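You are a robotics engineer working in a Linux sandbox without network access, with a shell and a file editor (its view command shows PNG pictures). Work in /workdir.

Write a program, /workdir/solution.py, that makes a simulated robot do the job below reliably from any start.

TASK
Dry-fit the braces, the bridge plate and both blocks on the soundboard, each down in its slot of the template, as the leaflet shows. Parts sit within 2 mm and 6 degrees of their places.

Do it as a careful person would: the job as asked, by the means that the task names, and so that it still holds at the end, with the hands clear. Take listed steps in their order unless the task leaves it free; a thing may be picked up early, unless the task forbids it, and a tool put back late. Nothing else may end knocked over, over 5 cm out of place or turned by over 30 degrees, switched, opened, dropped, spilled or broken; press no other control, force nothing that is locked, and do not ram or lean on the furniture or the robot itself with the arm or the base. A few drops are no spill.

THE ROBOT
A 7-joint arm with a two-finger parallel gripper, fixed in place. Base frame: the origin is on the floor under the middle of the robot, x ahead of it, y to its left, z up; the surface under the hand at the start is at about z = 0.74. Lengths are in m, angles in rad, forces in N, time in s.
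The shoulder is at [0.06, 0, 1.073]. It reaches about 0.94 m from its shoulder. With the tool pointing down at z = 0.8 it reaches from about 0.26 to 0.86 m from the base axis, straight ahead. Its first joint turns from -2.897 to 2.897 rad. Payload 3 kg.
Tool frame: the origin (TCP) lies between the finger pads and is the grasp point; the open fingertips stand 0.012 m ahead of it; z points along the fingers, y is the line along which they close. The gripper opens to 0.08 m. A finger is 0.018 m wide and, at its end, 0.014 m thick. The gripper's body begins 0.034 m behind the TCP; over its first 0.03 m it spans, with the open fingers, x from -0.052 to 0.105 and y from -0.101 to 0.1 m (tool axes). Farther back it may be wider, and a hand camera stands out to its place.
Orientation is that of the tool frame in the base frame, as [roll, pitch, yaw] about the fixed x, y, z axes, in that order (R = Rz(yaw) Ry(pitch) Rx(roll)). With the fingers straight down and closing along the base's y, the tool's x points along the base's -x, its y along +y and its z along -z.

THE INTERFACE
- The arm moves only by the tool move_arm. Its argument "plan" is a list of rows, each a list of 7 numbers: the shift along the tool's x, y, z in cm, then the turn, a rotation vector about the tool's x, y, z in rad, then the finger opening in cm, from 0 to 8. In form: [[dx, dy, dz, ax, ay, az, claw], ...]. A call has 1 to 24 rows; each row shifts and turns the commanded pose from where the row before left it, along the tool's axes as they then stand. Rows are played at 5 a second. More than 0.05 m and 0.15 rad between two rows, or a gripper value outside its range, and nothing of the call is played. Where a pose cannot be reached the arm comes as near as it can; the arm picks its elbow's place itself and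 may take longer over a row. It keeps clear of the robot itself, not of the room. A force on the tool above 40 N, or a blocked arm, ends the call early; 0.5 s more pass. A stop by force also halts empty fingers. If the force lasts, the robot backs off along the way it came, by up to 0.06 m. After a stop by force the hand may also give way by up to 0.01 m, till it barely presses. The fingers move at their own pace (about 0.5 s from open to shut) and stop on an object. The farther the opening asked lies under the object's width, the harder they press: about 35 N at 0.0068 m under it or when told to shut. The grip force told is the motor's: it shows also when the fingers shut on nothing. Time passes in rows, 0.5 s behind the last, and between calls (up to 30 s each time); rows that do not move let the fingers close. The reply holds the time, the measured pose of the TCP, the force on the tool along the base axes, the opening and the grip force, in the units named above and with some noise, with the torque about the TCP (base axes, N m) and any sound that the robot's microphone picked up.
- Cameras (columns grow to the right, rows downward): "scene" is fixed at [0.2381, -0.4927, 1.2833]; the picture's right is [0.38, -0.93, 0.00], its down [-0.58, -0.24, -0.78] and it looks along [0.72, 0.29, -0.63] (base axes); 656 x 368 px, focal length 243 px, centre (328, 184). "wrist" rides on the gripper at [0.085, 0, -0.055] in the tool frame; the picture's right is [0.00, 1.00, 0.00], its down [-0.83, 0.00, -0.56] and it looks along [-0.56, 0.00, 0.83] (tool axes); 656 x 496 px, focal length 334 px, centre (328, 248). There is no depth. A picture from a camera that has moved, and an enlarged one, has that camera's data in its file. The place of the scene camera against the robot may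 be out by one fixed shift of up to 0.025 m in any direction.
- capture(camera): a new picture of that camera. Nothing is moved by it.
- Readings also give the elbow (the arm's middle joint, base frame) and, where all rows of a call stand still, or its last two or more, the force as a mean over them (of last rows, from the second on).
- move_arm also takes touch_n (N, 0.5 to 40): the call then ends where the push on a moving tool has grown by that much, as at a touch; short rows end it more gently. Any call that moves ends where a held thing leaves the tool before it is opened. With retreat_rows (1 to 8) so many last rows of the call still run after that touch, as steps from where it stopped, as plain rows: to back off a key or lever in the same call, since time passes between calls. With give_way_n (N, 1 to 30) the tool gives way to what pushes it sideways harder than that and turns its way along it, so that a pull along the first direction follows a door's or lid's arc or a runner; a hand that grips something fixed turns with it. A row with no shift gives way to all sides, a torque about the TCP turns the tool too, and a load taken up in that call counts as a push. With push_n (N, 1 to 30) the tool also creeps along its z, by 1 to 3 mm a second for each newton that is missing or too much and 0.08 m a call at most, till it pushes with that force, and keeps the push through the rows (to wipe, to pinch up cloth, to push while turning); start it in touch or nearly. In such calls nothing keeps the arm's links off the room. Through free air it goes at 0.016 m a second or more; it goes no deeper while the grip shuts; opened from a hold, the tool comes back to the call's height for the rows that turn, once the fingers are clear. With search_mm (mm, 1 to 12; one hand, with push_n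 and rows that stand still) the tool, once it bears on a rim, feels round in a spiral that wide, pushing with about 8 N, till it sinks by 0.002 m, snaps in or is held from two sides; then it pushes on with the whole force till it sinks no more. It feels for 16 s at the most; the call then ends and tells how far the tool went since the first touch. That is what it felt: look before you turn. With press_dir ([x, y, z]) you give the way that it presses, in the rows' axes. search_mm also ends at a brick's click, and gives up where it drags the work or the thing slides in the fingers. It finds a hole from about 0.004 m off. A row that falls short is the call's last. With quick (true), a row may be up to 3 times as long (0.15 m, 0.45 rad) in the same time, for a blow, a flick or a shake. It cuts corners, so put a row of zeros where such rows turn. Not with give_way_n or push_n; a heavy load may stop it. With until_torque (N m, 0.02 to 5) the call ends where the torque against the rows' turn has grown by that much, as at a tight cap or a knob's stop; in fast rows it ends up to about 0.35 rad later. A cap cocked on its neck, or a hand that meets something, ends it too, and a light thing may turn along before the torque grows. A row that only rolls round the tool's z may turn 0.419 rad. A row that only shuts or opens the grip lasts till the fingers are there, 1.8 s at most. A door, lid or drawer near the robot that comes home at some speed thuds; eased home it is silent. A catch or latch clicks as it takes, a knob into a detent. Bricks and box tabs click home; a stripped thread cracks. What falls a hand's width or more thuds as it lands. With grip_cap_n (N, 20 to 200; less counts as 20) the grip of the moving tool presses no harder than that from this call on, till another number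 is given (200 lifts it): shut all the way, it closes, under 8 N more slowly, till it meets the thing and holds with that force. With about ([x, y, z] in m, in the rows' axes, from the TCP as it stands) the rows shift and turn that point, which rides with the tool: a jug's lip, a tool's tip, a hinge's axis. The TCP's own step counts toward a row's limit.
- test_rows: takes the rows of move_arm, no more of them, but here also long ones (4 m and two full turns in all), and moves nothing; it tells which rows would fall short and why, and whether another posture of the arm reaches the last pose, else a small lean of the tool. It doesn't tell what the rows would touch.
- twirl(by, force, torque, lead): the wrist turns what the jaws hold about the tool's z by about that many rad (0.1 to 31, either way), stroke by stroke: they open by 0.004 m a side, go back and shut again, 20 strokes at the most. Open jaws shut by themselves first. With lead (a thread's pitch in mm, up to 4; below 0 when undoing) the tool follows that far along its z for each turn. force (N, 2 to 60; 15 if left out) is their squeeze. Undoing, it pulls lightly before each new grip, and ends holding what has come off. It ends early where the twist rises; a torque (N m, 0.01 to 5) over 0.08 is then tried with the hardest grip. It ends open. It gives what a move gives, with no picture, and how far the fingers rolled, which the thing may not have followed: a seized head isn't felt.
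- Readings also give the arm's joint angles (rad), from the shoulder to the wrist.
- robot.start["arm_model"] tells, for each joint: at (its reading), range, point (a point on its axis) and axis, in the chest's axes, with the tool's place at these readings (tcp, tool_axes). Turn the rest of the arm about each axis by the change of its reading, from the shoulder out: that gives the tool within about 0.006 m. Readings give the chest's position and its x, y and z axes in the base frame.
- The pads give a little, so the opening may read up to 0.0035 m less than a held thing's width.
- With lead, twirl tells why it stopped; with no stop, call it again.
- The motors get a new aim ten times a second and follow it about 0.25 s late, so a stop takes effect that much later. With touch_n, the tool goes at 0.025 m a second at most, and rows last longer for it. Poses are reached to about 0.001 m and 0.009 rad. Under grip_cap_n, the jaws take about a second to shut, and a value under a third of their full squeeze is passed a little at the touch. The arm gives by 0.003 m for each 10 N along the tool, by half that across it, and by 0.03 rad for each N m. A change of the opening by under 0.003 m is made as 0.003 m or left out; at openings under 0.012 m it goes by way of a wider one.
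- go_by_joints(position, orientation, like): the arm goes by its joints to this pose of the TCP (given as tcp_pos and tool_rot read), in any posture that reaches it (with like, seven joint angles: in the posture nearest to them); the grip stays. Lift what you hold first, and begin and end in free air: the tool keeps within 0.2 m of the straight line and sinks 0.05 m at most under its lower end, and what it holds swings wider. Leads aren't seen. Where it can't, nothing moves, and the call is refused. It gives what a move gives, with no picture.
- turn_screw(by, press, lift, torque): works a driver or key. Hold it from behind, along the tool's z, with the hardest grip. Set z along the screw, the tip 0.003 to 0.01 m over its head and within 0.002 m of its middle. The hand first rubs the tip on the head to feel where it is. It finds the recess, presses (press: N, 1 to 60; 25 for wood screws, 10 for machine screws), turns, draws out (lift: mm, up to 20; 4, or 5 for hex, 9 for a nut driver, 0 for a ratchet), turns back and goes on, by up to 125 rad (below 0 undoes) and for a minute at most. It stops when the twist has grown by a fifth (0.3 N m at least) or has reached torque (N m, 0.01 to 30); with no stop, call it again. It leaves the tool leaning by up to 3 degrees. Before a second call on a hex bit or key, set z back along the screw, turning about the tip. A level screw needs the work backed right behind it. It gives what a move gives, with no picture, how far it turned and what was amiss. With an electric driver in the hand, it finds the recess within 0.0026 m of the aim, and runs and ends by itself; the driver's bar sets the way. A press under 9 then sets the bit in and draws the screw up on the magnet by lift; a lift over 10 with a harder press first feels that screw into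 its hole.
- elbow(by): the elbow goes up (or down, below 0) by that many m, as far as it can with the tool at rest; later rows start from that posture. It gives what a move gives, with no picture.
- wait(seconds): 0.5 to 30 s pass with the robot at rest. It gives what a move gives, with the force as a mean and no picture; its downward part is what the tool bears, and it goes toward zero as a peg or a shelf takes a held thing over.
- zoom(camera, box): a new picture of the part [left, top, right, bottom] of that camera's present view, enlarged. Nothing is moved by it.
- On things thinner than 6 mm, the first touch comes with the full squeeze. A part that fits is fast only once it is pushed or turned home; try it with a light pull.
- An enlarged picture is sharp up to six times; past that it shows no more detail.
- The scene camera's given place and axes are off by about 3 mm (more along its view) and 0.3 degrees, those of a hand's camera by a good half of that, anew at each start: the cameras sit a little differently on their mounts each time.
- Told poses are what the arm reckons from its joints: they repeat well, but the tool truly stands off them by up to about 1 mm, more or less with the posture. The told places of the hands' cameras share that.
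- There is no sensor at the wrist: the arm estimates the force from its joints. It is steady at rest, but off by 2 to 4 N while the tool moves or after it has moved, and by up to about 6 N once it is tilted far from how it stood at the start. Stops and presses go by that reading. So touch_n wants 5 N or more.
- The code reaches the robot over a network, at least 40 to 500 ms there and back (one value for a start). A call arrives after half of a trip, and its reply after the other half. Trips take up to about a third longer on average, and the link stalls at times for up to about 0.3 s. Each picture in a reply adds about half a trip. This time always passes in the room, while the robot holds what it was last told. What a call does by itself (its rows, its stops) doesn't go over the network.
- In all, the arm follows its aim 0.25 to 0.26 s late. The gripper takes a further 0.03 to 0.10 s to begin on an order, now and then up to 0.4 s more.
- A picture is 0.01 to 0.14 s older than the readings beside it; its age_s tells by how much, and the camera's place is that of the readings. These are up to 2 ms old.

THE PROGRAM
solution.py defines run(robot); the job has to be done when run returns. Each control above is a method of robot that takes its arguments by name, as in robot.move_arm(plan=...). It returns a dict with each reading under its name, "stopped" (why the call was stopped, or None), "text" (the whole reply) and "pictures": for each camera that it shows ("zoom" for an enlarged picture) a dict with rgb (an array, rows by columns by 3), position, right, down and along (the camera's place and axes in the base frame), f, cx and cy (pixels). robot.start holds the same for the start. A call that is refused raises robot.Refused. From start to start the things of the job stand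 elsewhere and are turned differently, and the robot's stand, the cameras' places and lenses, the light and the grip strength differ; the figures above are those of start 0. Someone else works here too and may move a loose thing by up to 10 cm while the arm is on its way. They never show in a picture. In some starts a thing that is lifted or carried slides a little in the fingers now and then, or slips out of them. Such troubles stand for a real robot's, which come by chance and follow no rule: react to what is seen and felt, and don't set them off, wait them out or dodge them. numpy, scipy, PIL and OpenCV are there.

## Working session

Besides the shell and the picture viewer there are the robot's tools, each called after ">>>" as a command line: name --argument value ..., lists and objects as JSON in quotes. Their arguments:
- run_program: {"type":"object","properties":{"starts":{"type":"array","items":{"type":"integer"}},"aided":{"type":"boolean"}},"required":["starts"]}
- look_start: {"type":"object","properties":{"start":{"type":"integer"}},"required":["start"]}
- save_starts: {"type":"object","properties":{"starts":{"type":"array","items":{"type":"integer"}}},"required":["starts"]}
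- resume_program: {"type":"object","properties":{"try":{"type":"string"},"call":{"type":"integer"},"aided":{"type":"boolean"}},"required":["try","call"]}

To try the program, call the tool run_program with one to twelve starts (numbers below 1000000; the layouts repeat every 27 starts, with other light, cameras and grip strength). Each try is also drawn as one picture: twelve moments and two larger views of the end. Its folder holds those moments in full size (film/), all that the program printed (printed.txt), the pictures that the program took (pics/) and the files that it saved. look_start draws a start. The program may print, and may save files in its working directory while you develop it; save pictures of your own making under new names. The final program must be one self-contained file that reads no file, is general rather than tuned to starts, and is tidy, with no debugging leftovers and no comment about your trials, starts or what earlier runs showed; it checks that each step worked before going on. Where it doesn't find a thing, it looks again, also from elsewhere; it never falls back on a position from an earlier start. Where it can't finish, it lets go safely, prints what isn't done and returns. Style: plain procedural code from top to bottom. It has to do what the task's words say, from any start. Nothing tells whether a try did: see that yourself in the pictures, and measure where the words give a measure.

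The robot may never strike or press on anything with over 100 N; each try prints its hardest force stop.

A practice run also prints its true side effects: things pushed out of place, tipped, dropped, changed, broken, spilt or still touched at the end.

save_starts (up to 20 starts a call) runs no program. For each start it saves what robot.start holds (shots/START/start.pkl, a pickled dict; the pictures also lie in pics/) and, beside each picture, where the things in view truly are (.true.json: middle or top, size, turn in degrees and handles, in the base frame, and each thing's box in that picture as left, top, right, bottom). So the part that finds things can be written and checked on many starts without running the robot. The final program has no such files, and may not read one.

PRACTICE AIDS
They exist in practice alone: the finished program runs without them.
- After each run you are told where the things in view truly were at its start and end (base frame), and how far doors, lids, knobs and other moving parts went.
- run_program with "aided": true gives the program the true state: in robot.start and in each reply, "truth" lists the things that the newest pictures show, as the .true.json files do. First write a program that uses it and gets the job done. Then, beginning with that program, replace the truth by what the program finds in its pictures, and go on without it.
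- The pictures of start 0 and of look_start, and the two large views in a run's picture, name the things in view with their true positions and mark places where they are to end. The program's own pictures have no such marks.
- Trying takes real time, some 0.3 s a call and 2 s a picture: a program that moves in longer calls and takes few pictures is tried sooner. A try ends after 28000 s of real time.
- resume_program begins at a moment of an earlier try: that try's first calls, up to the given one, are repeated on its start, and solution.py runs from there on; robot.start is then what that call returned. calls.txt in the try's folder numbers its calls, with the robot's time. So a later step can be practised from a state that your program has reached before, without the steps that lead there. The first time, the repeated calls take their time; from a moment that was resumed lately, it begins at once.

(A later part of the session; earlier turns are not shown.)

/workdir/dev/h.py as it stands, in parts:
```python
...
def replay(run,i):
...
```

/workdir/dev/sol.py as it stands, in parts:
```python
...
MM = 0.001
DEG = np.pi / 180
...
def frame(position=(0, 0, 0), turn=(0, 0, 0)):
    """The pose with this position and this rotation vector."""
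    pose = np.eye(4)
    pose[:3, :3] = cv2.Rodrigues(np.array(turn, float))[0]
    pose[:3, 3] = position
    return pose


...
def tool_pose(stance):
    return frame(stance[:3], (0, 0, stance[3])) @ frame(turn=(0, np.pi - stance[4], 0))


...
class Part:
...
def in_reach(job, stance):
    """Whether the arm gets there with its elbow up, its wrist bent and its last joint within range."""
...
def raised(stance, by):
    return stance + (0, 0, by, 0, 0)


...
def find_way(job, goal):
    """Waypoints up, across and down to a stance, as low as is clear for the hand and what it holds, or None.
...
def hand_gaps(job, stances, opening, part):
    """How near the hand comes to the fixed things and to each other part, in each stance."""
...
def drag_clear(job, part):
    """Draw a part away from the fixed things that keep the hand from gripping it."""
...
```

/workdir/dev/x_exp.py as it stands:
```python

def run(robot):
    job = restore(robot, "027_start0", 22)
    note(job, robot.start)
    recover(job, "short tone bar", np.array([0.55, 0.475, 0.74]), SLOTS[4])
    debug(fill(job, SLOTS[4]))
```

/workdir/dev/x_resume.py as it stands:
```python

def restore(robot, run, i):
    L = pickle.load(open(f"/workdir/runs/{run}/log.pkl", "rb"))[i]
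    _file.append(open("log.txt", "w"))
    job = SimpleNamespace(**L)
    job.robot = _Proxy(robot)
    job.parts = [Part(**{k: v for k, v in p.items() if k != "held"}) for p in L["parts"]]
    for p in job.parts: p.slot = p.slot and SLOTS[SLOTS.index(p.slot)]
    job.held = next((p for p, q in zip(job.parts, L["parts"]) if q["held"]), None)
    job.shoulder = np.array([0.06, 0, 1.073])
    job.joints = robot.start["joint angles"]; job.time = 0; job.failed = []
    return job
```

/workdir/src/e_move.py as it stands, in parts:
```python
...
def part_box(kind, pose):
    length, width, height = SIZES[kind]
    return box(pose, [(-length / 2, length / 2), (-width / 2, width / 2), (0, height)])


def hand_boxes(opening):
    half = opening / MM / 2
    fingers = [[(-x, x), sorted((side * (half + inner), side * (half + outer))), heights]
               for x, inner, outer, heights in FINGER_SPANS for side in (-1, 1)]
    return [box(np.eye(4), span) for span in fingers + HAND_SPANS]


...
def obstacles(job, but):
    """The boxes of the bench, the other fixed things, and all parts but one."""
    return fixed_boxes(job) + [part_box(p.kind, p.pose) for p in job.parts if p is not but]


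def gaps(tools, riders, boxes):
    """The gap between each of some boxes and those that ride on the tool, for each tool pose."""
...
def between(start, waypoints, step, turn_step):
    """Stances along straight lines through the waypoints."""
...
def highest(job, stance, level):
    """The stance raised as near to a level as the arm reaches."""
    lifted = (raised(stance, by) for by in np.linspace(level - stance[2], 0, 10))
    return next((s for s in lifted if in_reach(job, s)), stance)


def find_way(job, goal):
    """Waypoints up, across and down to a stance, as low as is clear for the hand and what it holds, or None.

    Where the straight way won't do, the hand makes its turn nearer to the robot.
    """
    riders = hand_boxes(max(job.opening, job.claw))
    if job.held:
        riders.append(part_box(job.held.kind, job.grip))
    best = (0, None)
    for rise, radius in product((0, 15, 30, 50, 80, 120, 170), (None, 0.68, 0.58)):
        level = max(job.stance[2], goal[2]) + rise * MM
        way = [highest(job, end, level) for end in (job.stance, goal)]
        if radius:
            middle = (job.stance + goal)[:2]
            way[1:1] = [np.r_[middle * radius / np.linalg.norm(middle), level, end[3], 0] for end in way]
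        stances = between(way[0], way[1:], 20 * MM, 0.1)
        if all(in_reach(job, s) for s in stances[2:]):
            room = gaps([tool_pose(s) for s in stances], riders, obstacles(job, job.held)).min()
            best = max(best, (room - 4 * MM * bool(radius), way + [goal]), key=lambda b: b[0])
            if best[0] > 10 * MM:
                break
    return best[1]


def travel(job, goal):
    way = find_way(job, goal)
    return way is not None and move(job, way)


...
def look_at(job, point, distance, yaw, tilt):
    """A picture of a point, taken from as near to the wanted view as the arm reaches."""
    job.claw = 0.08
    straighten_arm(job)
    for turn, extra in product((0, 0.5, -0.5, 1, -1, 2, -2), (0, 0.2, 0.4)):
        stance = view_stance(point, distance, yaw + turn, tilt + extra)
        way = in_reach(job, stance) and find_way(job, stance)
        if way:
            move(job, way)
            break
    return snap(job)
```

```bash
cd /workdir; cat $(ls -d runs/* | tail -1)/log.txt | cut -c1-150 | grep -v stray | head -70
```

```text
    #1 t=303.9 move 6  -> [560.  437.2 926.5] op=80.1 g=0 F=[ 0.  1. -0.] q=[0.3 0.5 0.4 1.9 0.6 0.7 1.4] e=[ 26   8 131]  
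  pic 0
    #3 t=309.2 move 6  -> [560.2 435.7 818. ] op=80.1 g=0 F=[ 1.  0. -0.] q=[0.3 0.7 0.4 1.9 0.6 0.5 1.3] e=[ 30  10 126]  
  pic 1
found short tone bar [-114.6 559.8 -20.9 | -0.0 -0.0 151.7] False
no plan
    #5 t=320.2 move 6  -> [558.6 436.5 927.9] op=80.1 g=0 F=[ 0. -1. -1.] q=[0.3 0.5 0.4 1.9 0.6 0.7 1.4] e=[ 25   8 131]  
  pic 2
    #7 t=325.2 move 6  -> [559.7 436.3 817.3] op=80.1 g=0 F=[1. 0. 1.] q=[0.3 0.7 0.4 1.9 0.7 0.5 1.3] e=[ 30  10 126]  
  pic 3
found short tone bar [-114.4 560.0 -20.9 | -0.0 0.0 151.8] False
no plan
    #9 t=335.8 move 6  -> [560.1 436.3 927.2] op=80.1 g=0 F=[1. 0. 0.] q=[0.3 0.5 0.4 1.9 0.6 0.7 1.4] e=[ 26   8 131]  
  pic 4
    #11 t=340.6 move 6  -> [560.1 435.2 817.1] op=80.1 g=0 F=[ 1. -1.  1.] q=[0.3 0.7 0.4 1.9 0.6 0.5 1.3] e=[ 30  10 126]  
  pic 5
found short tone bar [-114.6 559.9 -20.9 | -0.0 -0.0 151.7] False
no plan
    #13 t=350.9 move 6  -> [558.9 436.2 927. ] op=80.1 g=0 F=[ 1. -1.  0.] q=[0.3 0.5 0.4 1.9 0.6 0.7 1.4] e=[ 26   8 131]  
  pic 6
    #15 t=355.7 move 6  -> [559.5 436.3 816.8] op=80.1 g=0 F=[0. 0. 1.] q=[0.3 0.7 0.4 1.9 0.6 0.5 1.3] e=[ 30  10 126]  
  pic 7
found short tone bar [-114.5 560.1 -20.9 | -0.0 -0.0 151.8] False
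no plan
    #17 t=365.9 move 6  -> [559.4 436.5 927.3] op=80.1 g=0 F=[ 3. -1. -1.] q=[0.3 0.5 0.4 1.9 0.6 0.7 1.4] e=[ 25   8 131]  
  pic 8
    #19 t=370.5 move 6  -> [559.6 436.3 817.5] op=80.1 g=0 F=[ 2.  0. -0.] q=[0.3 0.7 0.4 1.9 0.7 0.5 1.3] e=[ 30  10 126]  
  pic 9
found short tone bar [-114.4 560.0 -20.9 | -0.0 0.0 151.8] False
no plan
    #21 t=381.6 move 6  -> [559.7 436.5 926.9] op=80.1 g=0 F=[ 1. -0. -1.] q=[0.3 0.5 0.4 1.9 0.6 0.7 1.4] e=[ 25   8 131]  
  pic 10
    #23 t=386.6 move 6  -> [559.9 436.3 817.1] op=80.1 g=0 F=[ 1. -1.  0.] q=[0.3 0.7 0.4 1.9 0.6 0.5 1.3] e=[ 30  10 126]  
  pic 11
found short tone bar [-114.8 559.8 -20.9 | -0.0 -0.0 151.8] False
no plan
    #25 t=398.0 move 6  -> [559.4 436.4 927. ] op=80.1 g=0 F=[ 2. -0. -0.] q=[0.2 0.5 0.4 1.9 0.6 0.7 1.4] e=[ 26   8 131]  
  pic 12
    #27 t=403.5 move 6  -> [559.8 436.2 816.4] op=80.1 g=0 F=[ 2. -1.  3.] q=[0.3 0.7 0.4 1.9 0.7 0.5 1.3] e=[ 30  10 126]  
  pic 13
found short tone bar [-114.5 560.1 -20.9 | -0.0 -0.0 151.8] False
no plan
    #29 t=415.9 move 6  -> [558.7 437.  927.4] op=80.1 g=0 F=[1. 1. 0.] q=[0.3 0.5 0.4 1.9 0.6 0.7 1.4] e=[ 26   8 131]  
  pic 14
    #31 t=421.0 move 6  -> [560.  435.8 816.7] op=80.1 g=0 F=[2. 1. 0.] q=[0.3 0.7 0.4 1.9 0.7 0.5 1.3] e=[ 30  10 126]  
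  pic 15
found short tone bar [-114.7 559.8 -20.9 | -0.0 0.0 151.7] False
no plan
    #33 t=432.2 move 6  -> [559.5 436.  927.4] op=80.1 g=0 F=[ 2. -0. -0.] q=[0.3 0.5 0.4 1.9 0.6 0.7 1.4] e=[ 25   8 131]  
  pic 16
    #35 t=437.1 move 6  -> [560.6 436.6 817.5] op=80.1 g=0 F=[ 1. -1.  0.] q=[0.3 0.7 0.4 1.9 0.6 0.5 1.3] e=[ 30  10 126]  
  pic 17
found short tone bar [-114.6 559.9 -20.9 | -0.0 0.0 151.7] False
no plan
    #37 t=448.5 move 6  -> [559.4 436.2 927.7] op=80.1 g=0 F=[ 1. -0.  1.] q=[0.3 0.5 0.4 1.9 0.6 0.7 1.4] e=[ 26   8 131]  
  pic 18
    #39 t=453.4 move 6  -> [561.2 436.2 817.7] op=80.1 g=0 F=[2. 0. 1.] q=[0.3 0.7 0.4 1.9 0.6 0.5 1.3] e=[ 30  10 126]  
  pic 19
found short tone bar [-114.8 559.8 -20.9 | -0.0 0.0 151.8] False
False
```

```bash
cd /workdir/dev; cat > a.py <<'E'
from h import *
import sol
job,pic=replay('027_start0',22); job.failed=[]
part=Part('short tone bar',job.board@frame((-0.1146,0.5598,-0.021),(0,0,151.7*DEG))); job.parts.append(part)
def fake(job,part,stance,shift):
    stances = [stance + share * shift for share in (0, 0.5, 1)]
    fixed, loose, _ = hand_gaps(job, stances, 0, part)
    global n; n+=1
    if n<18: print(stance*[1000,1000,1000,57.3,57.3],shift[:2]*1000,fixed*1000,loose.min(initial=1),[in_reach(job,s) for s in stances], find_way(job,raised(stance,.015)) is not None)
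    return False
n=0; sol.stroke=fake
drag_clear(job,part); print(n)
E
python3 a.py
```

```text
[596.9 448.3 758.5   0.    0. ] [ -0. -80.] [-17.8  22.2  25. ] 1.0 [np.True_, np.True_, np.True_] False
[596.9 448.3 758.5  45.    0. ] [ -0. -80.] [-10.  25.  25.] 1.0 [np.True_, np.True_, np.True_] False
[596.9 448.3 758.5  90.    0. ] [ -0. -80.] [25. 25. 25.] 1.0 [np.True_, np.True_, np.True_] False
[596.9 448.3 758.5 135.    0. ] [ -0. -80.] [-9.8 25.  25. ] 1.0 [np.True_, np.True_, np.True_] False
[596.9 448.3 758.5 180.    0. ] [ -0. -80.] [-17.8  22.2  25. ] 1.0 [np.True_, np.True_, np.True_] False
[596.9 448.3 758.5 225.    0. ] [ -0. -80.] [-11.8  25.   25. ] 1.0 [np.True_, np.True_, np.True_] False
[596.9 448.3 758.5 -90.    0. ] [ -0. -80.] [-30.8   9.2  25. ] 1.0 [np.False_, np.False_, np.False_] False
[596.9 448.3 758.5 -45.    0. ] [ -0. -80.] [-12.2  25.   25. ] 1.0 [np.True_, np.True_, np.True_] False
[499.9 500.3 758.5   0.    0. ] [ -0. -80.] [-70. -30.  10.] 1.0 [np.True_, np.True_, np.True_] False
[499.9 500.3 758.5  45.    0. ] [ -0. -80.] [-62.2 -22.2  17.8] 1.0 [np.True_, np.True_, np.True_] False
[499.9 500.3 758.5  90.    0. ] [ -0. -80.] [-20.9  19.1  25. ] 1.0 [np.True_, np.True_, np.True_] False
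[499.9 500.3 758.5 135.    0. ] [ -0. -80.] [-61.9 -21.9  18.1] 1.0 [np.True_, np.True_, np.True_] False
[499.9 500.3 758.5 180.    0. ] [ -0. -80.] [-70. -30.  10.] 1.0 [np.True_, np.True_, np.True_] False
[499.9 500.3 758.5 225.    0. ] [ -0. -80.] [-64. -24.  16.] 1.0 [np.True_, np.True_, np.True_] False
[499.9 500.3 758.5 270.    0. ] [ -0. -80.] [-65.9 -42.9  -2.9] 1.0 [np.False_, np.False_, np.False_] False
[499.9 500.3 758.5 -45.    0. ] [ -0. -80.] [-64.3 -24.3  15.7] 1.0 [np.True_, np.True_, np.True_] False
[601.3 448.3 760.9   0.   20. ] [ -0. -80.] [-17.9  22.1  23. ] 1.0 [np.True_, np.True_, np.True_] False
288
```

```bash
cd /workdir; python3 - <<'E'
f='src/e_move.py'; s=open(f).read()
a=s.index('def find_way'); b=s.index('def travel')
s=s[:a]+'''def clearance(job, stances):
    """How near the hand and what it holds come to anything in these stances."""
    riders = hand_boxes(max(job.opening, job.claw))
    if job.held:
        riders.append(part_box(job.held.kind, job.grip))
    return gaps([tool_pose(s) for s in stances], riders, obstacles(job, job.held)).min()


def find_way(job, goal):
    """Waypoints up, across and down to a stance, as low as is clear for the hand and what it holds, or None.

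    Where the straight way won't do, the hand makes its turn nearer to the robot.
    """
    best, most_room = None, min(0, clearance(job, [job.stance, raised(job.stance, 0.1)][1:]) - 2 * MM)
    for rise, radius in product((0, 15, 30, 50, 80, 120, 170), (None, 0.68, 0.58)):
        level = max(job.stance[2], goal[2]) + rise * MM
        way = [highest(job, end, level) for end in (job.stance, goal)]
        if radius:
            middle = (job.stance + goal)[:2]
            way[1:1] = [np.r_[middle * radius / np.linalg.norm(middle), level, end[3], 0] for end in way]
        stances = between(way[0], way[1:], 20 * MM, 0.1)
        if all(in_reach(job, s) for s in stances[2:]) and (room := clearance(job, stances)) > most_room + MM:
            best, most_room = way + [goal], room
        if most_room > 10 * MM:
            break
    return best


'''.replace("[job.stance, raised(job.stance, 0.1)][1:]","[raised(job.stance, 0.1)]")+s[b:]
s=s.replace("way = in_reach(job, stance) and find_way(job, stance)","way = in_reach(job, stance) and clearance(job, [stance]) > 12 * MM and find_way(job, stance)")
open(f,'w').write(s)
E
python3 dev/build.py dev/x_debug.py dev/x_resume.py dev/x_exp.py; cat > dev/last.sh <<'E'
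d=$(ls -d /workdir/runs/* | tail -1); echo $d
grep -v '  stray\|^board' $d/log.txt | sed 's/ q=\[[^]]*\] e=\[[^]]*\]//; s/stopped in row//; s/  */ /g' | cut -c1-${1:-150} | sed 's/^ pic /p/' | head -${2:-60}
E
chmod +x dev/last.sh
```

```text
1407 lines
```

>>> resume_program --try "027_start0" --call 118 --aided true

```text
start 0: the program ran to its end; ended at 411 s after 40 calls; force stops 0; side effects: none; picture: runs/032_start0/film.png
truly, at the start (base frame, m): lower cross brace middle [0.686, 0.226, 0.748], turned -2.0 degrees; upper cross brace middle [0.714, 0.257, 0.747], turned 0.0 degrees; transverse bar middle [0.781, 0.196, 0.747], turned 1.0 degrees; long tone bar middle [0.578, 0.323, 0.746], turned 7.0 degrees; short tone bar middle [0.559, 0.387, 0.746], turned -23.0 degrees; finger brace middle [0.581, -0.326, 0.746], turned -5.0 degrees; finger brace middle [0.721, -0.358, 0.746], turned -16.0 degrees; finger brace middle [0.498, -0.336, 0.746], turned -3.0 degrees; finger brace middle [0.624, -0.375, 0.746], turned 30.0 degrees; finger brace middle [0.624, -0.481, 0.746], turned -17.0 degrees; finger brace middle [0.62, -0.442, 0.746], turned -11.0 degrees; cedar brace middle [0.501, -0.427, 0.745], turned -21.0 degrees; cedar brace middle [0.535, -0.465, 0.745], turned -22.0 degrees; cedar brace middle [0.52, -0.509, 0.745], turned 7.0 degrees; cedar brace middle [0.675, -0.554, 0.745], turned 10.0 degrees; neck block middle [0.823, -0.347, 0.774], turned -93.0 degrees
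truly, at the end (base frame, m): lower cross brace middle [0.635, -0.055, 0.768], turned -45.0 degrees; upper cross brace middle [0.696, -0.055, 0.768], turned -135.0 degrees; transverse bar middle [0.781, 0.196, 0.747], turned 1.0 degrees; long tone bar middle [0.67, 0.041, 0.767], turned 13.0 degrees; short tone bar middle [0.549, 0.475, 0.746], turned -28.0 degrees; finger brace middle [0.581, -0.326, 0.746], turned -5.0 degrees; finger brace middle [0.721, -0.358, 0.746], turned -16.0 degrees; finger brace middle [0.498, -0.336, 0.746], turned -3.0 degrees; finger brace middle [0.624, -0.375, 0.746], turned 30.0 degrees; finger brace middle [0.624, -0.481, 0.746], turned -17.0 degrees; finger brace middle [0.62, -0.442, 0.746], turned -11.0 degrees; cedar brace middle [0.501, -0.427, 0.745], turned -21.0 degrees; cedar brace middle [0.535, -0.465, 0.745], turned -22.0 degrees; cedar brace middle [0.52, -0.509, 0.745], turned 7.0 degrees; cedar brace middle [0.675, -0.554, 0.745], turned 10.0 degrees; neck block middle [0.823, -0.347, 0.774], turned -93.0 degrees
```

```bash
cd /workdir; dev/last.sh 130 45
```

```text
/workdir/runs/032_start0
 #1 t=301.4 move 6 -> [560.1 437.7 927. ] op=80.1 g=0 F=[ 2. 0. -1.] 
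p0
 #3 t=304.1 move 6 -> [559.6 435.8 817.8] op=80.1 g=0 F=[ 2. -1. 1.] 
p1
found short tone bar [-114.5 560.1 -20.9 | -0.0 0.0 151.8] False
no plan
 #5 t=313.9 move 6 -> [559.2 436.3 927.5] op=80.1 g=0 F=[ 1. -0. -1.] 
p2
 #7 t=316.6 move 6 -> [559.9 436.1 817.8] op=80.1 g=0 F=[ 1. -2. 1.] 
p3
found short tone bar [-114.5 560.2 -20.9 | -0.0 0.0 151.8] False
no plan
 #9 t=325.8 move 6 -> [559. 436.6 927.4] op=80.1 g=0 F=[ 1. 1. -1.] 
p4
 #11 t=328.5 move 6 -> [559.4 436. 816.7] op=80.1 g=0 F=[ 1. -1. 1.] 
p5
found short tone bar [-114.5 560.1 -20.9 | -0.0 0.0 151.8] False
no plan
 #13 t=337.0 move 6 -> [559. 436.8 926.9] op=80.1 g=0 F=[ 3. -1. -0.] 
p6
 #15 t=339.7 move 6 -> [560.1 435.6 816.7] op=80.1 g=0 F=[ 1. -1. 1.] 
p7
found short tone bar [-114.6 560.1 -20.9 | -0.0 0.0 151.7] False
no plan
 #17 t=349.0 move 6 -> [558.9 436.5 926.8] op=80.1 g=0 F=[ 2. 0. -1.] 
p8
 #19 t=351.8 move 6 -> [560.1 435.6 817.2] op=80.1 g=0 F=[ 1. -0. 0.] 
p9
found short tone bar [-114.5 559.9 -20.9 | -0.0 0.0 151.8] False
no plan
 #21 t=360.3 move 6 -> [559.7 436.8 927.4] op=80.1 g=0 F=[ 2. -1. 0.] 
p10
 #23 t=362.9 move 6 -> [559.9 436. 817.5] op=80.1 g=0 F=[ 1. -1. 0.] 
p11
found short tone bar [-114.2 560.0 -20.9 | 0.0 0.0 151.8] False
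no plan
 #25 t=372.1 move 6 -> [559.6 436. 926.9] op=80.1 g=0 F=[ 1. -0. -1.] 
p12
 #27 t=374.8 move 6 -> [559.8 436.2 816.9] op=80.1 g=0 F=[ 2. -0. 0.] 
p13
found short tone bar [-114.5 560.0 -20.9 | 0.0 0.0 151.7] False
no plan
 #29 t=383.3 move 6 -> [559.7 436.3 927.3] op=80.1 g=0 F=[ 1. -1. -0.] 
p14
 #31 t=386.0 move 6 -> [560. 435.9 816.8] op=80.1 g=0 F=[ 1. -1. 0.] 
```

```bash
cd /workdir; wc -l src/*; cat src/a_const.py src/b_geom.py src/e_move.py
```

```text
  103 src/a_const.py
  102 src/b_geom.py
  106 src/c_pic.py
   49 src/d_board.py
  223 src/d_parts.py
  194 src/e_move.py
   65 src/f_cal.py
  137 src/g_plan.py
  219 src/h_hand.py
  209 src/i_job.py
 1407 total
"""Dry-fit the braces, the bridge plate and the blocks of a guitar top in their template.

Everything is found with the wrist camera. Poses are 4x4 matrices in the base frame. The board's
frame lies on the soundboard at the crossing of the X brace, with y toward the tail. A part's frame
lies in the middle of its underside, with x along it. A "stance" is the hand's x, y, z, heading and
lean; at lean 0 the fingers point down, and the camera rides behind them and looks along the heading.
"""
from dataclasses import dataclass
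from itertools import product
from types import SimpleNamespace

import cv2
import numpy as np
from scipy.ndimage import gaussian_filter1d
from scipy.optimize import least_squares
from scipy.spatial.transform import Rotation

MM = 0.001
DEG = np.pi / 180

# The parts: length, width and height in mm. The notches of the cross braces lie toward their +x.
SIZES = {
    "cross brace": (255, 8, 15), "lower cross brace": (255, 8, 15), "upper cross brace": (255, 8, 15),
    "long tone bar": (165, 7, 13), "short tone bar": (120, 7, 13), "finger brace": (48, 7, 12),
    "transverse bar": (180, 11, 15), "cedar brace": (36, 10, 11),
    "bridge plate": (152, 30, 3), "neck block": (58, 30, 68), "tail block": (58, 18, 68),
}
LYING = " on its side"          # such a part's frame has z up, and its underside faces +y
SIZES |= {kind + LYING: (length, height, width) for kind, (length, width, height) in SIZES.items()}
PLATE_OUTLINE = [(76, 15), (-76, 15), (-76, 12), (-49, -15), (49, -15), (76, 12)]
PALE_WOOD = ("cross brace", "long tone bar", "short tone bar", "finger brace", "transverse bar", "bridge plate")
RED_WOOD = ("cedar brace", "neck block", "tail block")
NOTCH_AT = 42.5 * MM
RISER = 13 * MM                 # the plate waits on a rest of this height
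RISER_SPAN = [(-43, 43), (-20, 20), (-13, 0)]

# The template's slots in the leaflet's order: part, x and y in mm, direction in degrees.
SLOTS = [
    ("bridge plate", 0, 77, 0),
    ("lower cross brace", -30.05, 30.05, -45), ("upper cross brace", 30.05, 30.05, -135),
    ("long tone bar", 5, 126, 13), ("short tone bar", -24, 154, 13),
    ("finger brace", 107.83, 61.87, -45), ("finger brace", 79.55, 33.59, -45), ("finger brace", 51.27, 5.3, -45),
    ("finger brace", -51.27, 5.3, 45), ("finger brace", -79.55, 33.59, 45), ("finger brace", -107.83, 61.87, 45),
    ("transverse bar", 0, -122, 0),
    ("cedar brace", 52, -91, 90), ("cedar brace", -52, -91, 90),
    ("cedar brace", 57, -153, 0), ("cedar brace", -57, -153, 0),
    ("neck block", 0, -172, 0), ("tail block", 0, 207, 0),
]
TEMPLATE = 3 * MM               # thickness of the template
BOARD = 21 * MM                 # height of the soundboard's face over the bench
LINE_OUT = 1.68 * MM            # a dark line runs this far outside each part's place
BOARD_SPAN = [(-157, 157), (-210, 241), (-21, 3)]
BODY = [(25, -187), (63, -175), (83, -165), (98, -150), (104, -135), (106, -115), (103, -95), (96, -75),
        (89, -55), (88, -41), (91, -25), (101, -5), (116, 15), (129, 35), (137, 55), (142, 75), (143.5, 105),
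        (139, 135), (131, 155), (117, 175), (94, 195), (72, 205), (45, 213), (0, 218)]
SOUNDHOLE = (0, -72, 35)

# The hand, in the tool frame.
TIP = 12 * MM
CAMERA_AT = np.array([85, 0, -55]) * MM
CAMERA_TILT = 0.597
FINGER_SHAPE = [        # convex pieces, in mm, with y from the pad's face
    [(x, y, z) for x in (-9.6, 9.6) for y, z in ((0.5, 11), (11, 12), (0.5, -4), (15, -7))],
    [(x, y, z) for x, y, z in [(11, 7, -4), (11, 15, -4), (13, 10, -34), (13, 28, -22), (13, 28, -34)]
     for x in (-x, x)],
]
HAND_SPANS = [          # boxes in mm: body, camera, its bracket, connector, flange, wrist
    [(-22, 22), (-102, 102), (-60, -33)], [(-32, 32), (-104, 104), (-105, -52)],
    [(75, 117), (-22, 22), (-100, -51)], [(0, 100), (-22, 22), (-110, -66)],
    [(-55, 0), (-20, 20), (-88, -47)], [(-46, 46), (-46, 46), (-260, -100)],
]
FINGER_SPANS = [(9.5, 0, 14, (-7, 12)), (11.5, 4, 21, (-14, -7)), (12.5, 4, 28, (-34, -14))]
UPPER_ARM, FOREARM, WRIST_BACK, WRIST_ASIDE, ARM_REACH = 0.3266, 0.3928, 0.207, 0.088, 0.709
LEAST_BEND = 18 * DEG           # with the hand more nearly in line with the forearm, the wrist flips over
HOME, HOME_POSTURE = np.array([0.56, 0, 1.02, 0, 0]), [0, 0.3, 0, 1.8, 0, 1.0, -0.8]
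LEANS = np.array([0, -8, 8, -16, 16, -24, 24, 30, -32, -40]) * DEG
TWIST_RANGE = (-110 * DEG, 200 * DEG)

# What the hand keeps out of, in the board's frame, in mm: the wall beyond the tail, the back wall,
# the pedal board with its pedals, and the leaflet, which leans back from behind the board.
FURNITURE = [
    [(-700, 500), (620, 700), (-21, 900)], [(420, 500), (-1200, 700), (-21, 900)],
    [(80, 230), (-1200, -494), (-21, 10)], [(81, 230), (-1200, -502), (-21, 85)],
]
LEAFLET_PLACE = [(160, 400), (-200, 220), (-21, -20)]
PARKING = [(-300, 150), (-480, 540)]
LEAFLET_FOOT, LEAFLET_LEAN, LEAFLET_SPAN = 178 * MM, 28 * DEG, [(0, 60), (-290, 370), (0, 310)]

CELL = 1.5 * MM         # grid of the views from above
RESTING = [5 * MM, 5 * MM, 0.2 * MM, 1e-4, 1e-4, 0.1]       # how far a first guess of a pose may be off
IN_HAND = [3 * MM, MM, 0.02 * MM, 1e-4, 1e-4, 0.01]
FALLEN = [8 * MM, 8 * MM, 3 * MM, 0.03, 0.05, 0.2]
HOVER = 55 * MM
IN_VIEW = 81 * MM       # the camera sees the end of a held part up to this far behind the fingers

ATTEMPTS = 9            # for each slot
TIME_LIMIT = 3600       # s, for the whole job

# Views of the bench: the point looked at in the board's frame and its distance in mm, heading and tilt in degrees.
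SURVEY = [(0, -350, 360, -90, 15), (0, 420, 340, 90, 25), (-220, -100, 330, 0, 10), (170, -350, 280, -20, 25),
          (-120, -420, 280, 0, 10), (100, 400, 340, 20, 15), (-200, 300, 340, 0, 10), (150, -420, 260, -90, 30),
          (200, -300, 300, 140, 5), (0, 480, 260, 90, 15)]
BOARD_VIEWS = [(0, 20, 330, 0, 10), (0, 100, 220, 0, 15), (0, -110, 220, 0, 15)]


# ---------------------------------------------------------------- geometry

def frame(position=(0, 0, 0), turn=(0, 0, 0)):
    """The pose with this position and this rotation vector."""
    pose = np.eye(4)
    pose[:3, :3] = cv2.Rodrigues(np.array(turn, float))[0]
    pose[:3, 3] = position
    return pose


def inverse(pose):
    return np.linalg.inv(pose)


def apply(pose, points):
    return np.asarray(points, float) @ pose[:3, :3].T + pose[:3, 3]


def heading(pose):
    return np.arctan2(pose[1, 0], pose[0, 0])


def wrap(angle):
    return (angle + np.pi) % (2 * np.pi) - np.pi


def tool_pose(stance):
    return frame(stance[:3], (0, 0, stance[3])) @ frame(turn=(0, np.pi - stance[4], 0))


def stance_of(pose):
    """The stance nearest to a tool pose, with the heading on the turn that the last joint can make."""
    middle = np.arctan2(pose[1, 3], pose[0, 3]) + 45 * DEG
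    yaw = middle + wrap(np.arctan2(-pose[0, 1], pose[1, 1]) - middle)
    lean = np.arctan2(pose[:2, 2] @ [np.cos(yaw), np.sin(yaw)], -pose[2, 2])
    return np.r_[pose[:3, 3], yaw, lean]


def span_corners(span):
    return np.array([(x, y, z) for x in span[0] for y in span[1] for z in span[2]]) * MM


def family(kind):
    """The name that a part goes by before its notch and the way it lies are known."""
    return kind.removesuffix(LYING).removeprefix("lower ").removeprefix("upper ")


def footprint(kind):
    """The outline of a part's underside, counter-clockwise."""
    length, width, _ = SIZES[kind]
    if kind == "bridge plate":
        return np.array(PLATE_OUTLINE) * MM
    return np.array([(length, width), (-length, width), (-length, -width), (length, -width)]) * MM / 2


def lying_frame(kind):
    """The frame of a standing part in the frame that it has on its side."""
    _, width, height = SIZES[kind]
    return frame((0, width * MM / 2, height * MM / 2), (np.pi / 2, 0, 0))


def corners(kind):
    """The corners of a part. Braces and blocks have bevelled tops, braces also tapered ends."""
    length, width, height = SIZES[kind]
    if LYING in kind:
        return apply(lying_frame(kind), corners(kind.removesuffix(LYING)))
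    if kind == "bridge plate":
        return np.array([(x, y, z) for x, y in footprint(kind) for z in (0, height * MM)])
    end, side = length / 2, width / 2
    if "block" in kind:
        quarter = [(end, side, 0), (end, side, height - 1.2), (end - 1.2, side - 1.2, height)]
    else:
        quarter = [(x, y, z) for x, top in ((end, 4.4), (end - min(45, 0.255 * length), height))
                   for y, z in ((side, 0), (side, top - 1.5), (side - 1.2, top))]
    return np.array([(a * x, b * y, z) for a in (-1, 1) for b in (-1, 1) for x, y, z in quarter]) * MM


def slot_pose(slot):
    """Where a slot's part belongs, in the board's frame."""
    return frame((slot[1] * MM, slot[2] * MM, 0), (0, 0, slot[3] * DEG))


def template_lines():
    """Points on the template's dark lines, and the lines' directions, in the board's frame."""
    outlines = [apply(slot_pose(s), np.pad(footprint(s[0]), ((0, 0), (0, 1))))[:, :2] for s in SLOTS]
    points, directions = [], []
    for outline in outlines:
        others = [(o / MM).astype(np.float32) for o in outlines if o is not outline]
        for a, b in zip(outline, np.roll(outline, -1, 0)):
            length = np.linalg.norm(b - a)
            along = (b - a) / length
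            for s in np.linspace(MM, length - MM, max(3, int(length / (3 * MM)))):
                p = a + s * along + LINE_OUT * np.array([along[1], -along[0]])
                if all(cv2.pointPolygonTest(o, tuple(p / MM), True) < -4 for o in others):
                    points.append((*p, TEMPLATE))
                    directions.append((*along, 0))
    return np.array(points), np.array(directions)


LINE_POINTS, LINE_DIRECTIONS = template_lines()


# ---------------------------------------------------------------- room for the hand

def box(pose, span):
    """A box as its middle's pose and its half sizes."""
    span = np.array(span) * MM
    return pose @ frame(span.mean(1)), (span[:, 1] - span[:, 0]) / 2


def part_box(kind, pose):
    length, width, height = SIZES[kind]
    return box(pose, [(-length / 2, length / 2), (-width / 2, width / 2), (0, height)])


def hand_boxes(opening):
    half = opening / MM / 2
    fingers = [[(-x, x), sorted((side * (half + inner), side * (half + outer))), heights]
               for x, inner, outer, heights in FINGER_SPANS for side in (-1, 1)]
    return [box(np.eye(4), span) for span in fingers + HAND_SPANS]


def fixed_boxes(job):
    leaflet = job.board @ frame((LEAFLET_FOOT, 0, -BOARD), (0, LEAFLET_LEAN, 0))
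    bench = [(-900, 500), (-1200, 700), (-90, -BOARD / MM)]
    boxes = [box(job.board, span) for span in [bench, BOARD_SPAN] + FURNITURE] + [box(leaflet, LEAFLET_SPAN)]
    return boxes if job.riser is None else boxes + [box(job.riser, RISER_SPAN)]


def obstacles(job, but):
    """The boxes of the bench, the other fixed things, and all parts but one."""
    return fixed_boxes(job) + [part_box(p.kind, p.pose) for p in job.parts if p is not but]


def gaps(tools, riders, boxes):
    """The gap between each of some boxes and those that ride on the tool, for each tool pose."""
    mine = (np.array(tools)[:, None] @ np.array([b[0] for b in riders]))[:, :, None]
    relative = inverse(np.array([b[0] for b in boxes])) @ mine
    turn, shift = relative[..., :3, :3], relative[..., :3, 3]
    own, other = np.array([b[1] for b in riders])[:, None], np.array([b[1] for b in boxes])
    base, columns = np.eye(3), np.moveaxis(turn, -1, 0)
    widest = np.full(shift.shape[:-1], -np.inf)
    for axis in [*base, *columns, *(np.cross(b, c) for b in base for c in columns)]:
        axis = np.broadcast_to(axis, shift.shape)
        norm = np.linalg.norm(axis, axis=-1)
        room = (abs((axis * shift).sum(-1)) - (abs(axis) * other).sum(-1)
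                - (abs(np.einsum("...i,...ij->...j", axis, turn)) * own).sum(-1))
        widest = np.maximum(widest, np.where(norm > 0.05, room / np.maximum(norm, 0.05), -np.inf))
    return widest.min(1)


def in_reach(job, stance):
    """Whether the arm gets there with its elbow up, its wrist bent and its last joint within range."""
    x, y, z = apply(inverse(tool_pose(stance)), job.shoulder)
    aside, back = np.hypot(x, y) - WRIST_ASIDE, -z - WRIST_BACK
    span = np.hypot(aside, back)
    if not 0.25 < span < ARM_REACH:
        return False
    bend = np.arctan2(aside, back) - np.arccos((FOREARM ** 2 + span ** 2 - UPPER_ARM ** 2) / (2 * FOREARM * span))
    facing = stance[3] - np.arctan2(stance[1], stance[0] - job.shoulder[0])
    twist = facing + wrap(np.arctan2(y, x) - facing)
    return bend > LEAST_BEND and TWIST_RANGE[0] < twist < TWIST_RANGE[1]


# ---------------------------------------------------------------- moving

def note(job, reply):
    job.tool = frame(reply["tcp_pos"], Rotation.from_euler("xyz", reply["tool_rot"]).as_rotvec())
    job.opening, job.joints, job.time = reply["opening"], reply["joint angles"], reply["t"]


def take_stand(job):
    """Count further moves from where the hand is now."""
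    job.aim, job.stance = job.tool, stance_of(job.tool)


def between(start, waypoints, step, turn_step):
    """Stances along straight lines through the waypoints."""
    stances = []
    for goal in waypoints:
        count = max(1, np.linalg.norm(goal[:3] - start[:3]) / step, np.linalg.norm(goal[3:] - start[3:]) / turn_step)
        stances.extend(np.linspace(start, goal, int(np.ceil(count - 1e-6)) + 1)[1:])
        start = goal
    return stances


def lag(job, pose):
    """The shift and the turn by which the hand misses a pose; None if it hasn't got there at all."""
    miss = inverse(pose) @ job.tool
    shift, turn = miss[:3, 3], Rotation.from_matrix(miss[:3, :3]).as_rotvec()
    return np.array([shift, turn]) if np.linalg.norm(shift) < 6 * MM and np.linalg.norm(turn) < 0.05 else None


def move(job, waypoints, step=35 * MM, **options):
    """Move through the waypoints. Tells whether the hand got to the end without a stop."""
    stances = between(job.stance, waypoints, step, 0.13)
    for first in range(0, len(stances), 24):
        poses = [job.aim] + [tool_pose(s) for s in stances[first:first + 24]]
        shifts = [inverse(a) @ b for a, b in zip(poses, poses[1:])]
        rows = [[*map(float, s[:3, 3] * 100), *map(float, Rotation.from_matrix(s[:3, :3]).as_rotvec()), job.claw * 100]
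                for s in shifts]
        reply = job.robot.move_arm(plan=rows, **options)
        note(job, reply)
        if not reply["stopped"] and lag(job, poses[-1]) is None:
            note(job, job.robot.wait(seconds=1))
        if reply["stopped"] or lag(job, poses[-1]) is None:
            take_stand(job)
            return False
        # The rows are relative, so the aim is kept from drifting away from the readings.
        job.aim, job.stance = poses[-1] @ frame(*0.2 * lag(job, poses[-1])), stances[first:first + 24][-1]
    return True


def raised(stance, by):
    return stance + (0, 0, by, 0, 0)


def set_claw(job, opening):
    job.claw = float(opening)
    move(job, [job.stance])


def highest(job, stance, level):
    """The stance raised as near to a level as the arm reaches."""
    lifted = (raised(stance, by) for by in np.linspace(level - stance[2], 0, 10))
    return next((s for s in lifted if in_reach(job, s)), stance)


def clearance(job, stances):
    """How near the hand and what it holds come to anything in these stances."""
    riders = hand_boxes(max(job.opening, job.claw))
    if job.held:
        riders.append(part_box(job.held.kind, job.grip))
    return gaps([tool_pose(s) for s in stances], riders, obstacles(job, job.held)).min()


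def find_way(job, goal):
    """Waypoints up, across and down to a stance, as low as is clear for the hand and what it holds, or None.

    Where the straight way won't do, the hand makes its turn nearer to the robot.
    """
    best, most_room = None, min(0, clearance(job, [raised(job.stance, 0.1)]) - 2 * MM)
    for rise, radius in product((0, 15, 30, 50, 80, 120, 170), (None, 0.68, 0.58)):
        level = max(job.stance[2], goal[2]) + rise * MM
        way = [highest(job, end, level) for end in (job.stance, goal)]
        if radius:
            middle = (job.stance + goal)[:2]
            way[1:1] = [np.r_[middle * radius / np.linalg.norm(middle), level, end[3], 0] for end in way]
        stances = between(way[0], way[1:], 20 * MM, 0.1)
        if all(in_reach(job, s) for s in stances[2:]) and (room := clearance(job, stances)) > most_room + MM:
            best, most_room = way + [goal], room
        if most_room > 10 * MM:
            break
    return best


def travel(job, goal):
    way = find_way(job, goal)
    return way is not None and move(job, way)


def straighten_arm(job):
    """The elbow wanders sideways from move to move: bring it back up before a joint comes to its end."""
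    if abs(job.joints[2]) < 0.8 and abs(job.joints[4]) < 1.6 and job.joints[5] > 0.1:
        return
    if not travel(job, HOME):
        move(job, [raised(job.stance, HOME[2] - job.stance[2]), HOME])
    if np.linalg.norm(job.tool[:3, 3] - HOME[:3]) < 0.07:
        try:
            note(job, job.robot.go_by_joints(position=HOME[:3].tolist(), orientation=[np.pi, 0, np.pi], like=HOME_POSTURE))
        except job.robot.Refused:
            return
        take_stand(job)


def view_stance(point, distance, yaw, tilt):
    """The stance from which the camera looks at a point, along a heading and tilted up from straight down."""
    stance = np.r_[0, 0, 0, yaw, tilt - CAMERA_TILT]
    along = np.array([np.sin(tilt) * np.cos(yaw), np.sin(tilt) * np.sin(yaw), -np.cos(tilt)])
    stance[:3] = point - distance * along - apply(tool_pose(stance), CAMERA_AT)
    return stance_of(tool_pose(stance))


def look_at(job, point, distance, yaw, tilt):
    """A picture of a point, taken from as near to the wanted view as the arm reaches."""
    job.claw = 0.08
    straighten_arm(job)
    for turn, extra in product((0, 0.5, -0.5, 1, -1, 2, -2), (0, 0.2, 0.4)):
        stance = view_stance(point, distance, yaw + turn, tilt + extra)
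        way = in_reach(job, stance) and clearance(job, [stance]) > 12 * MM and find_way(job, stance)
        if way:
            move(job, way)
            break
    return snap(job)
```

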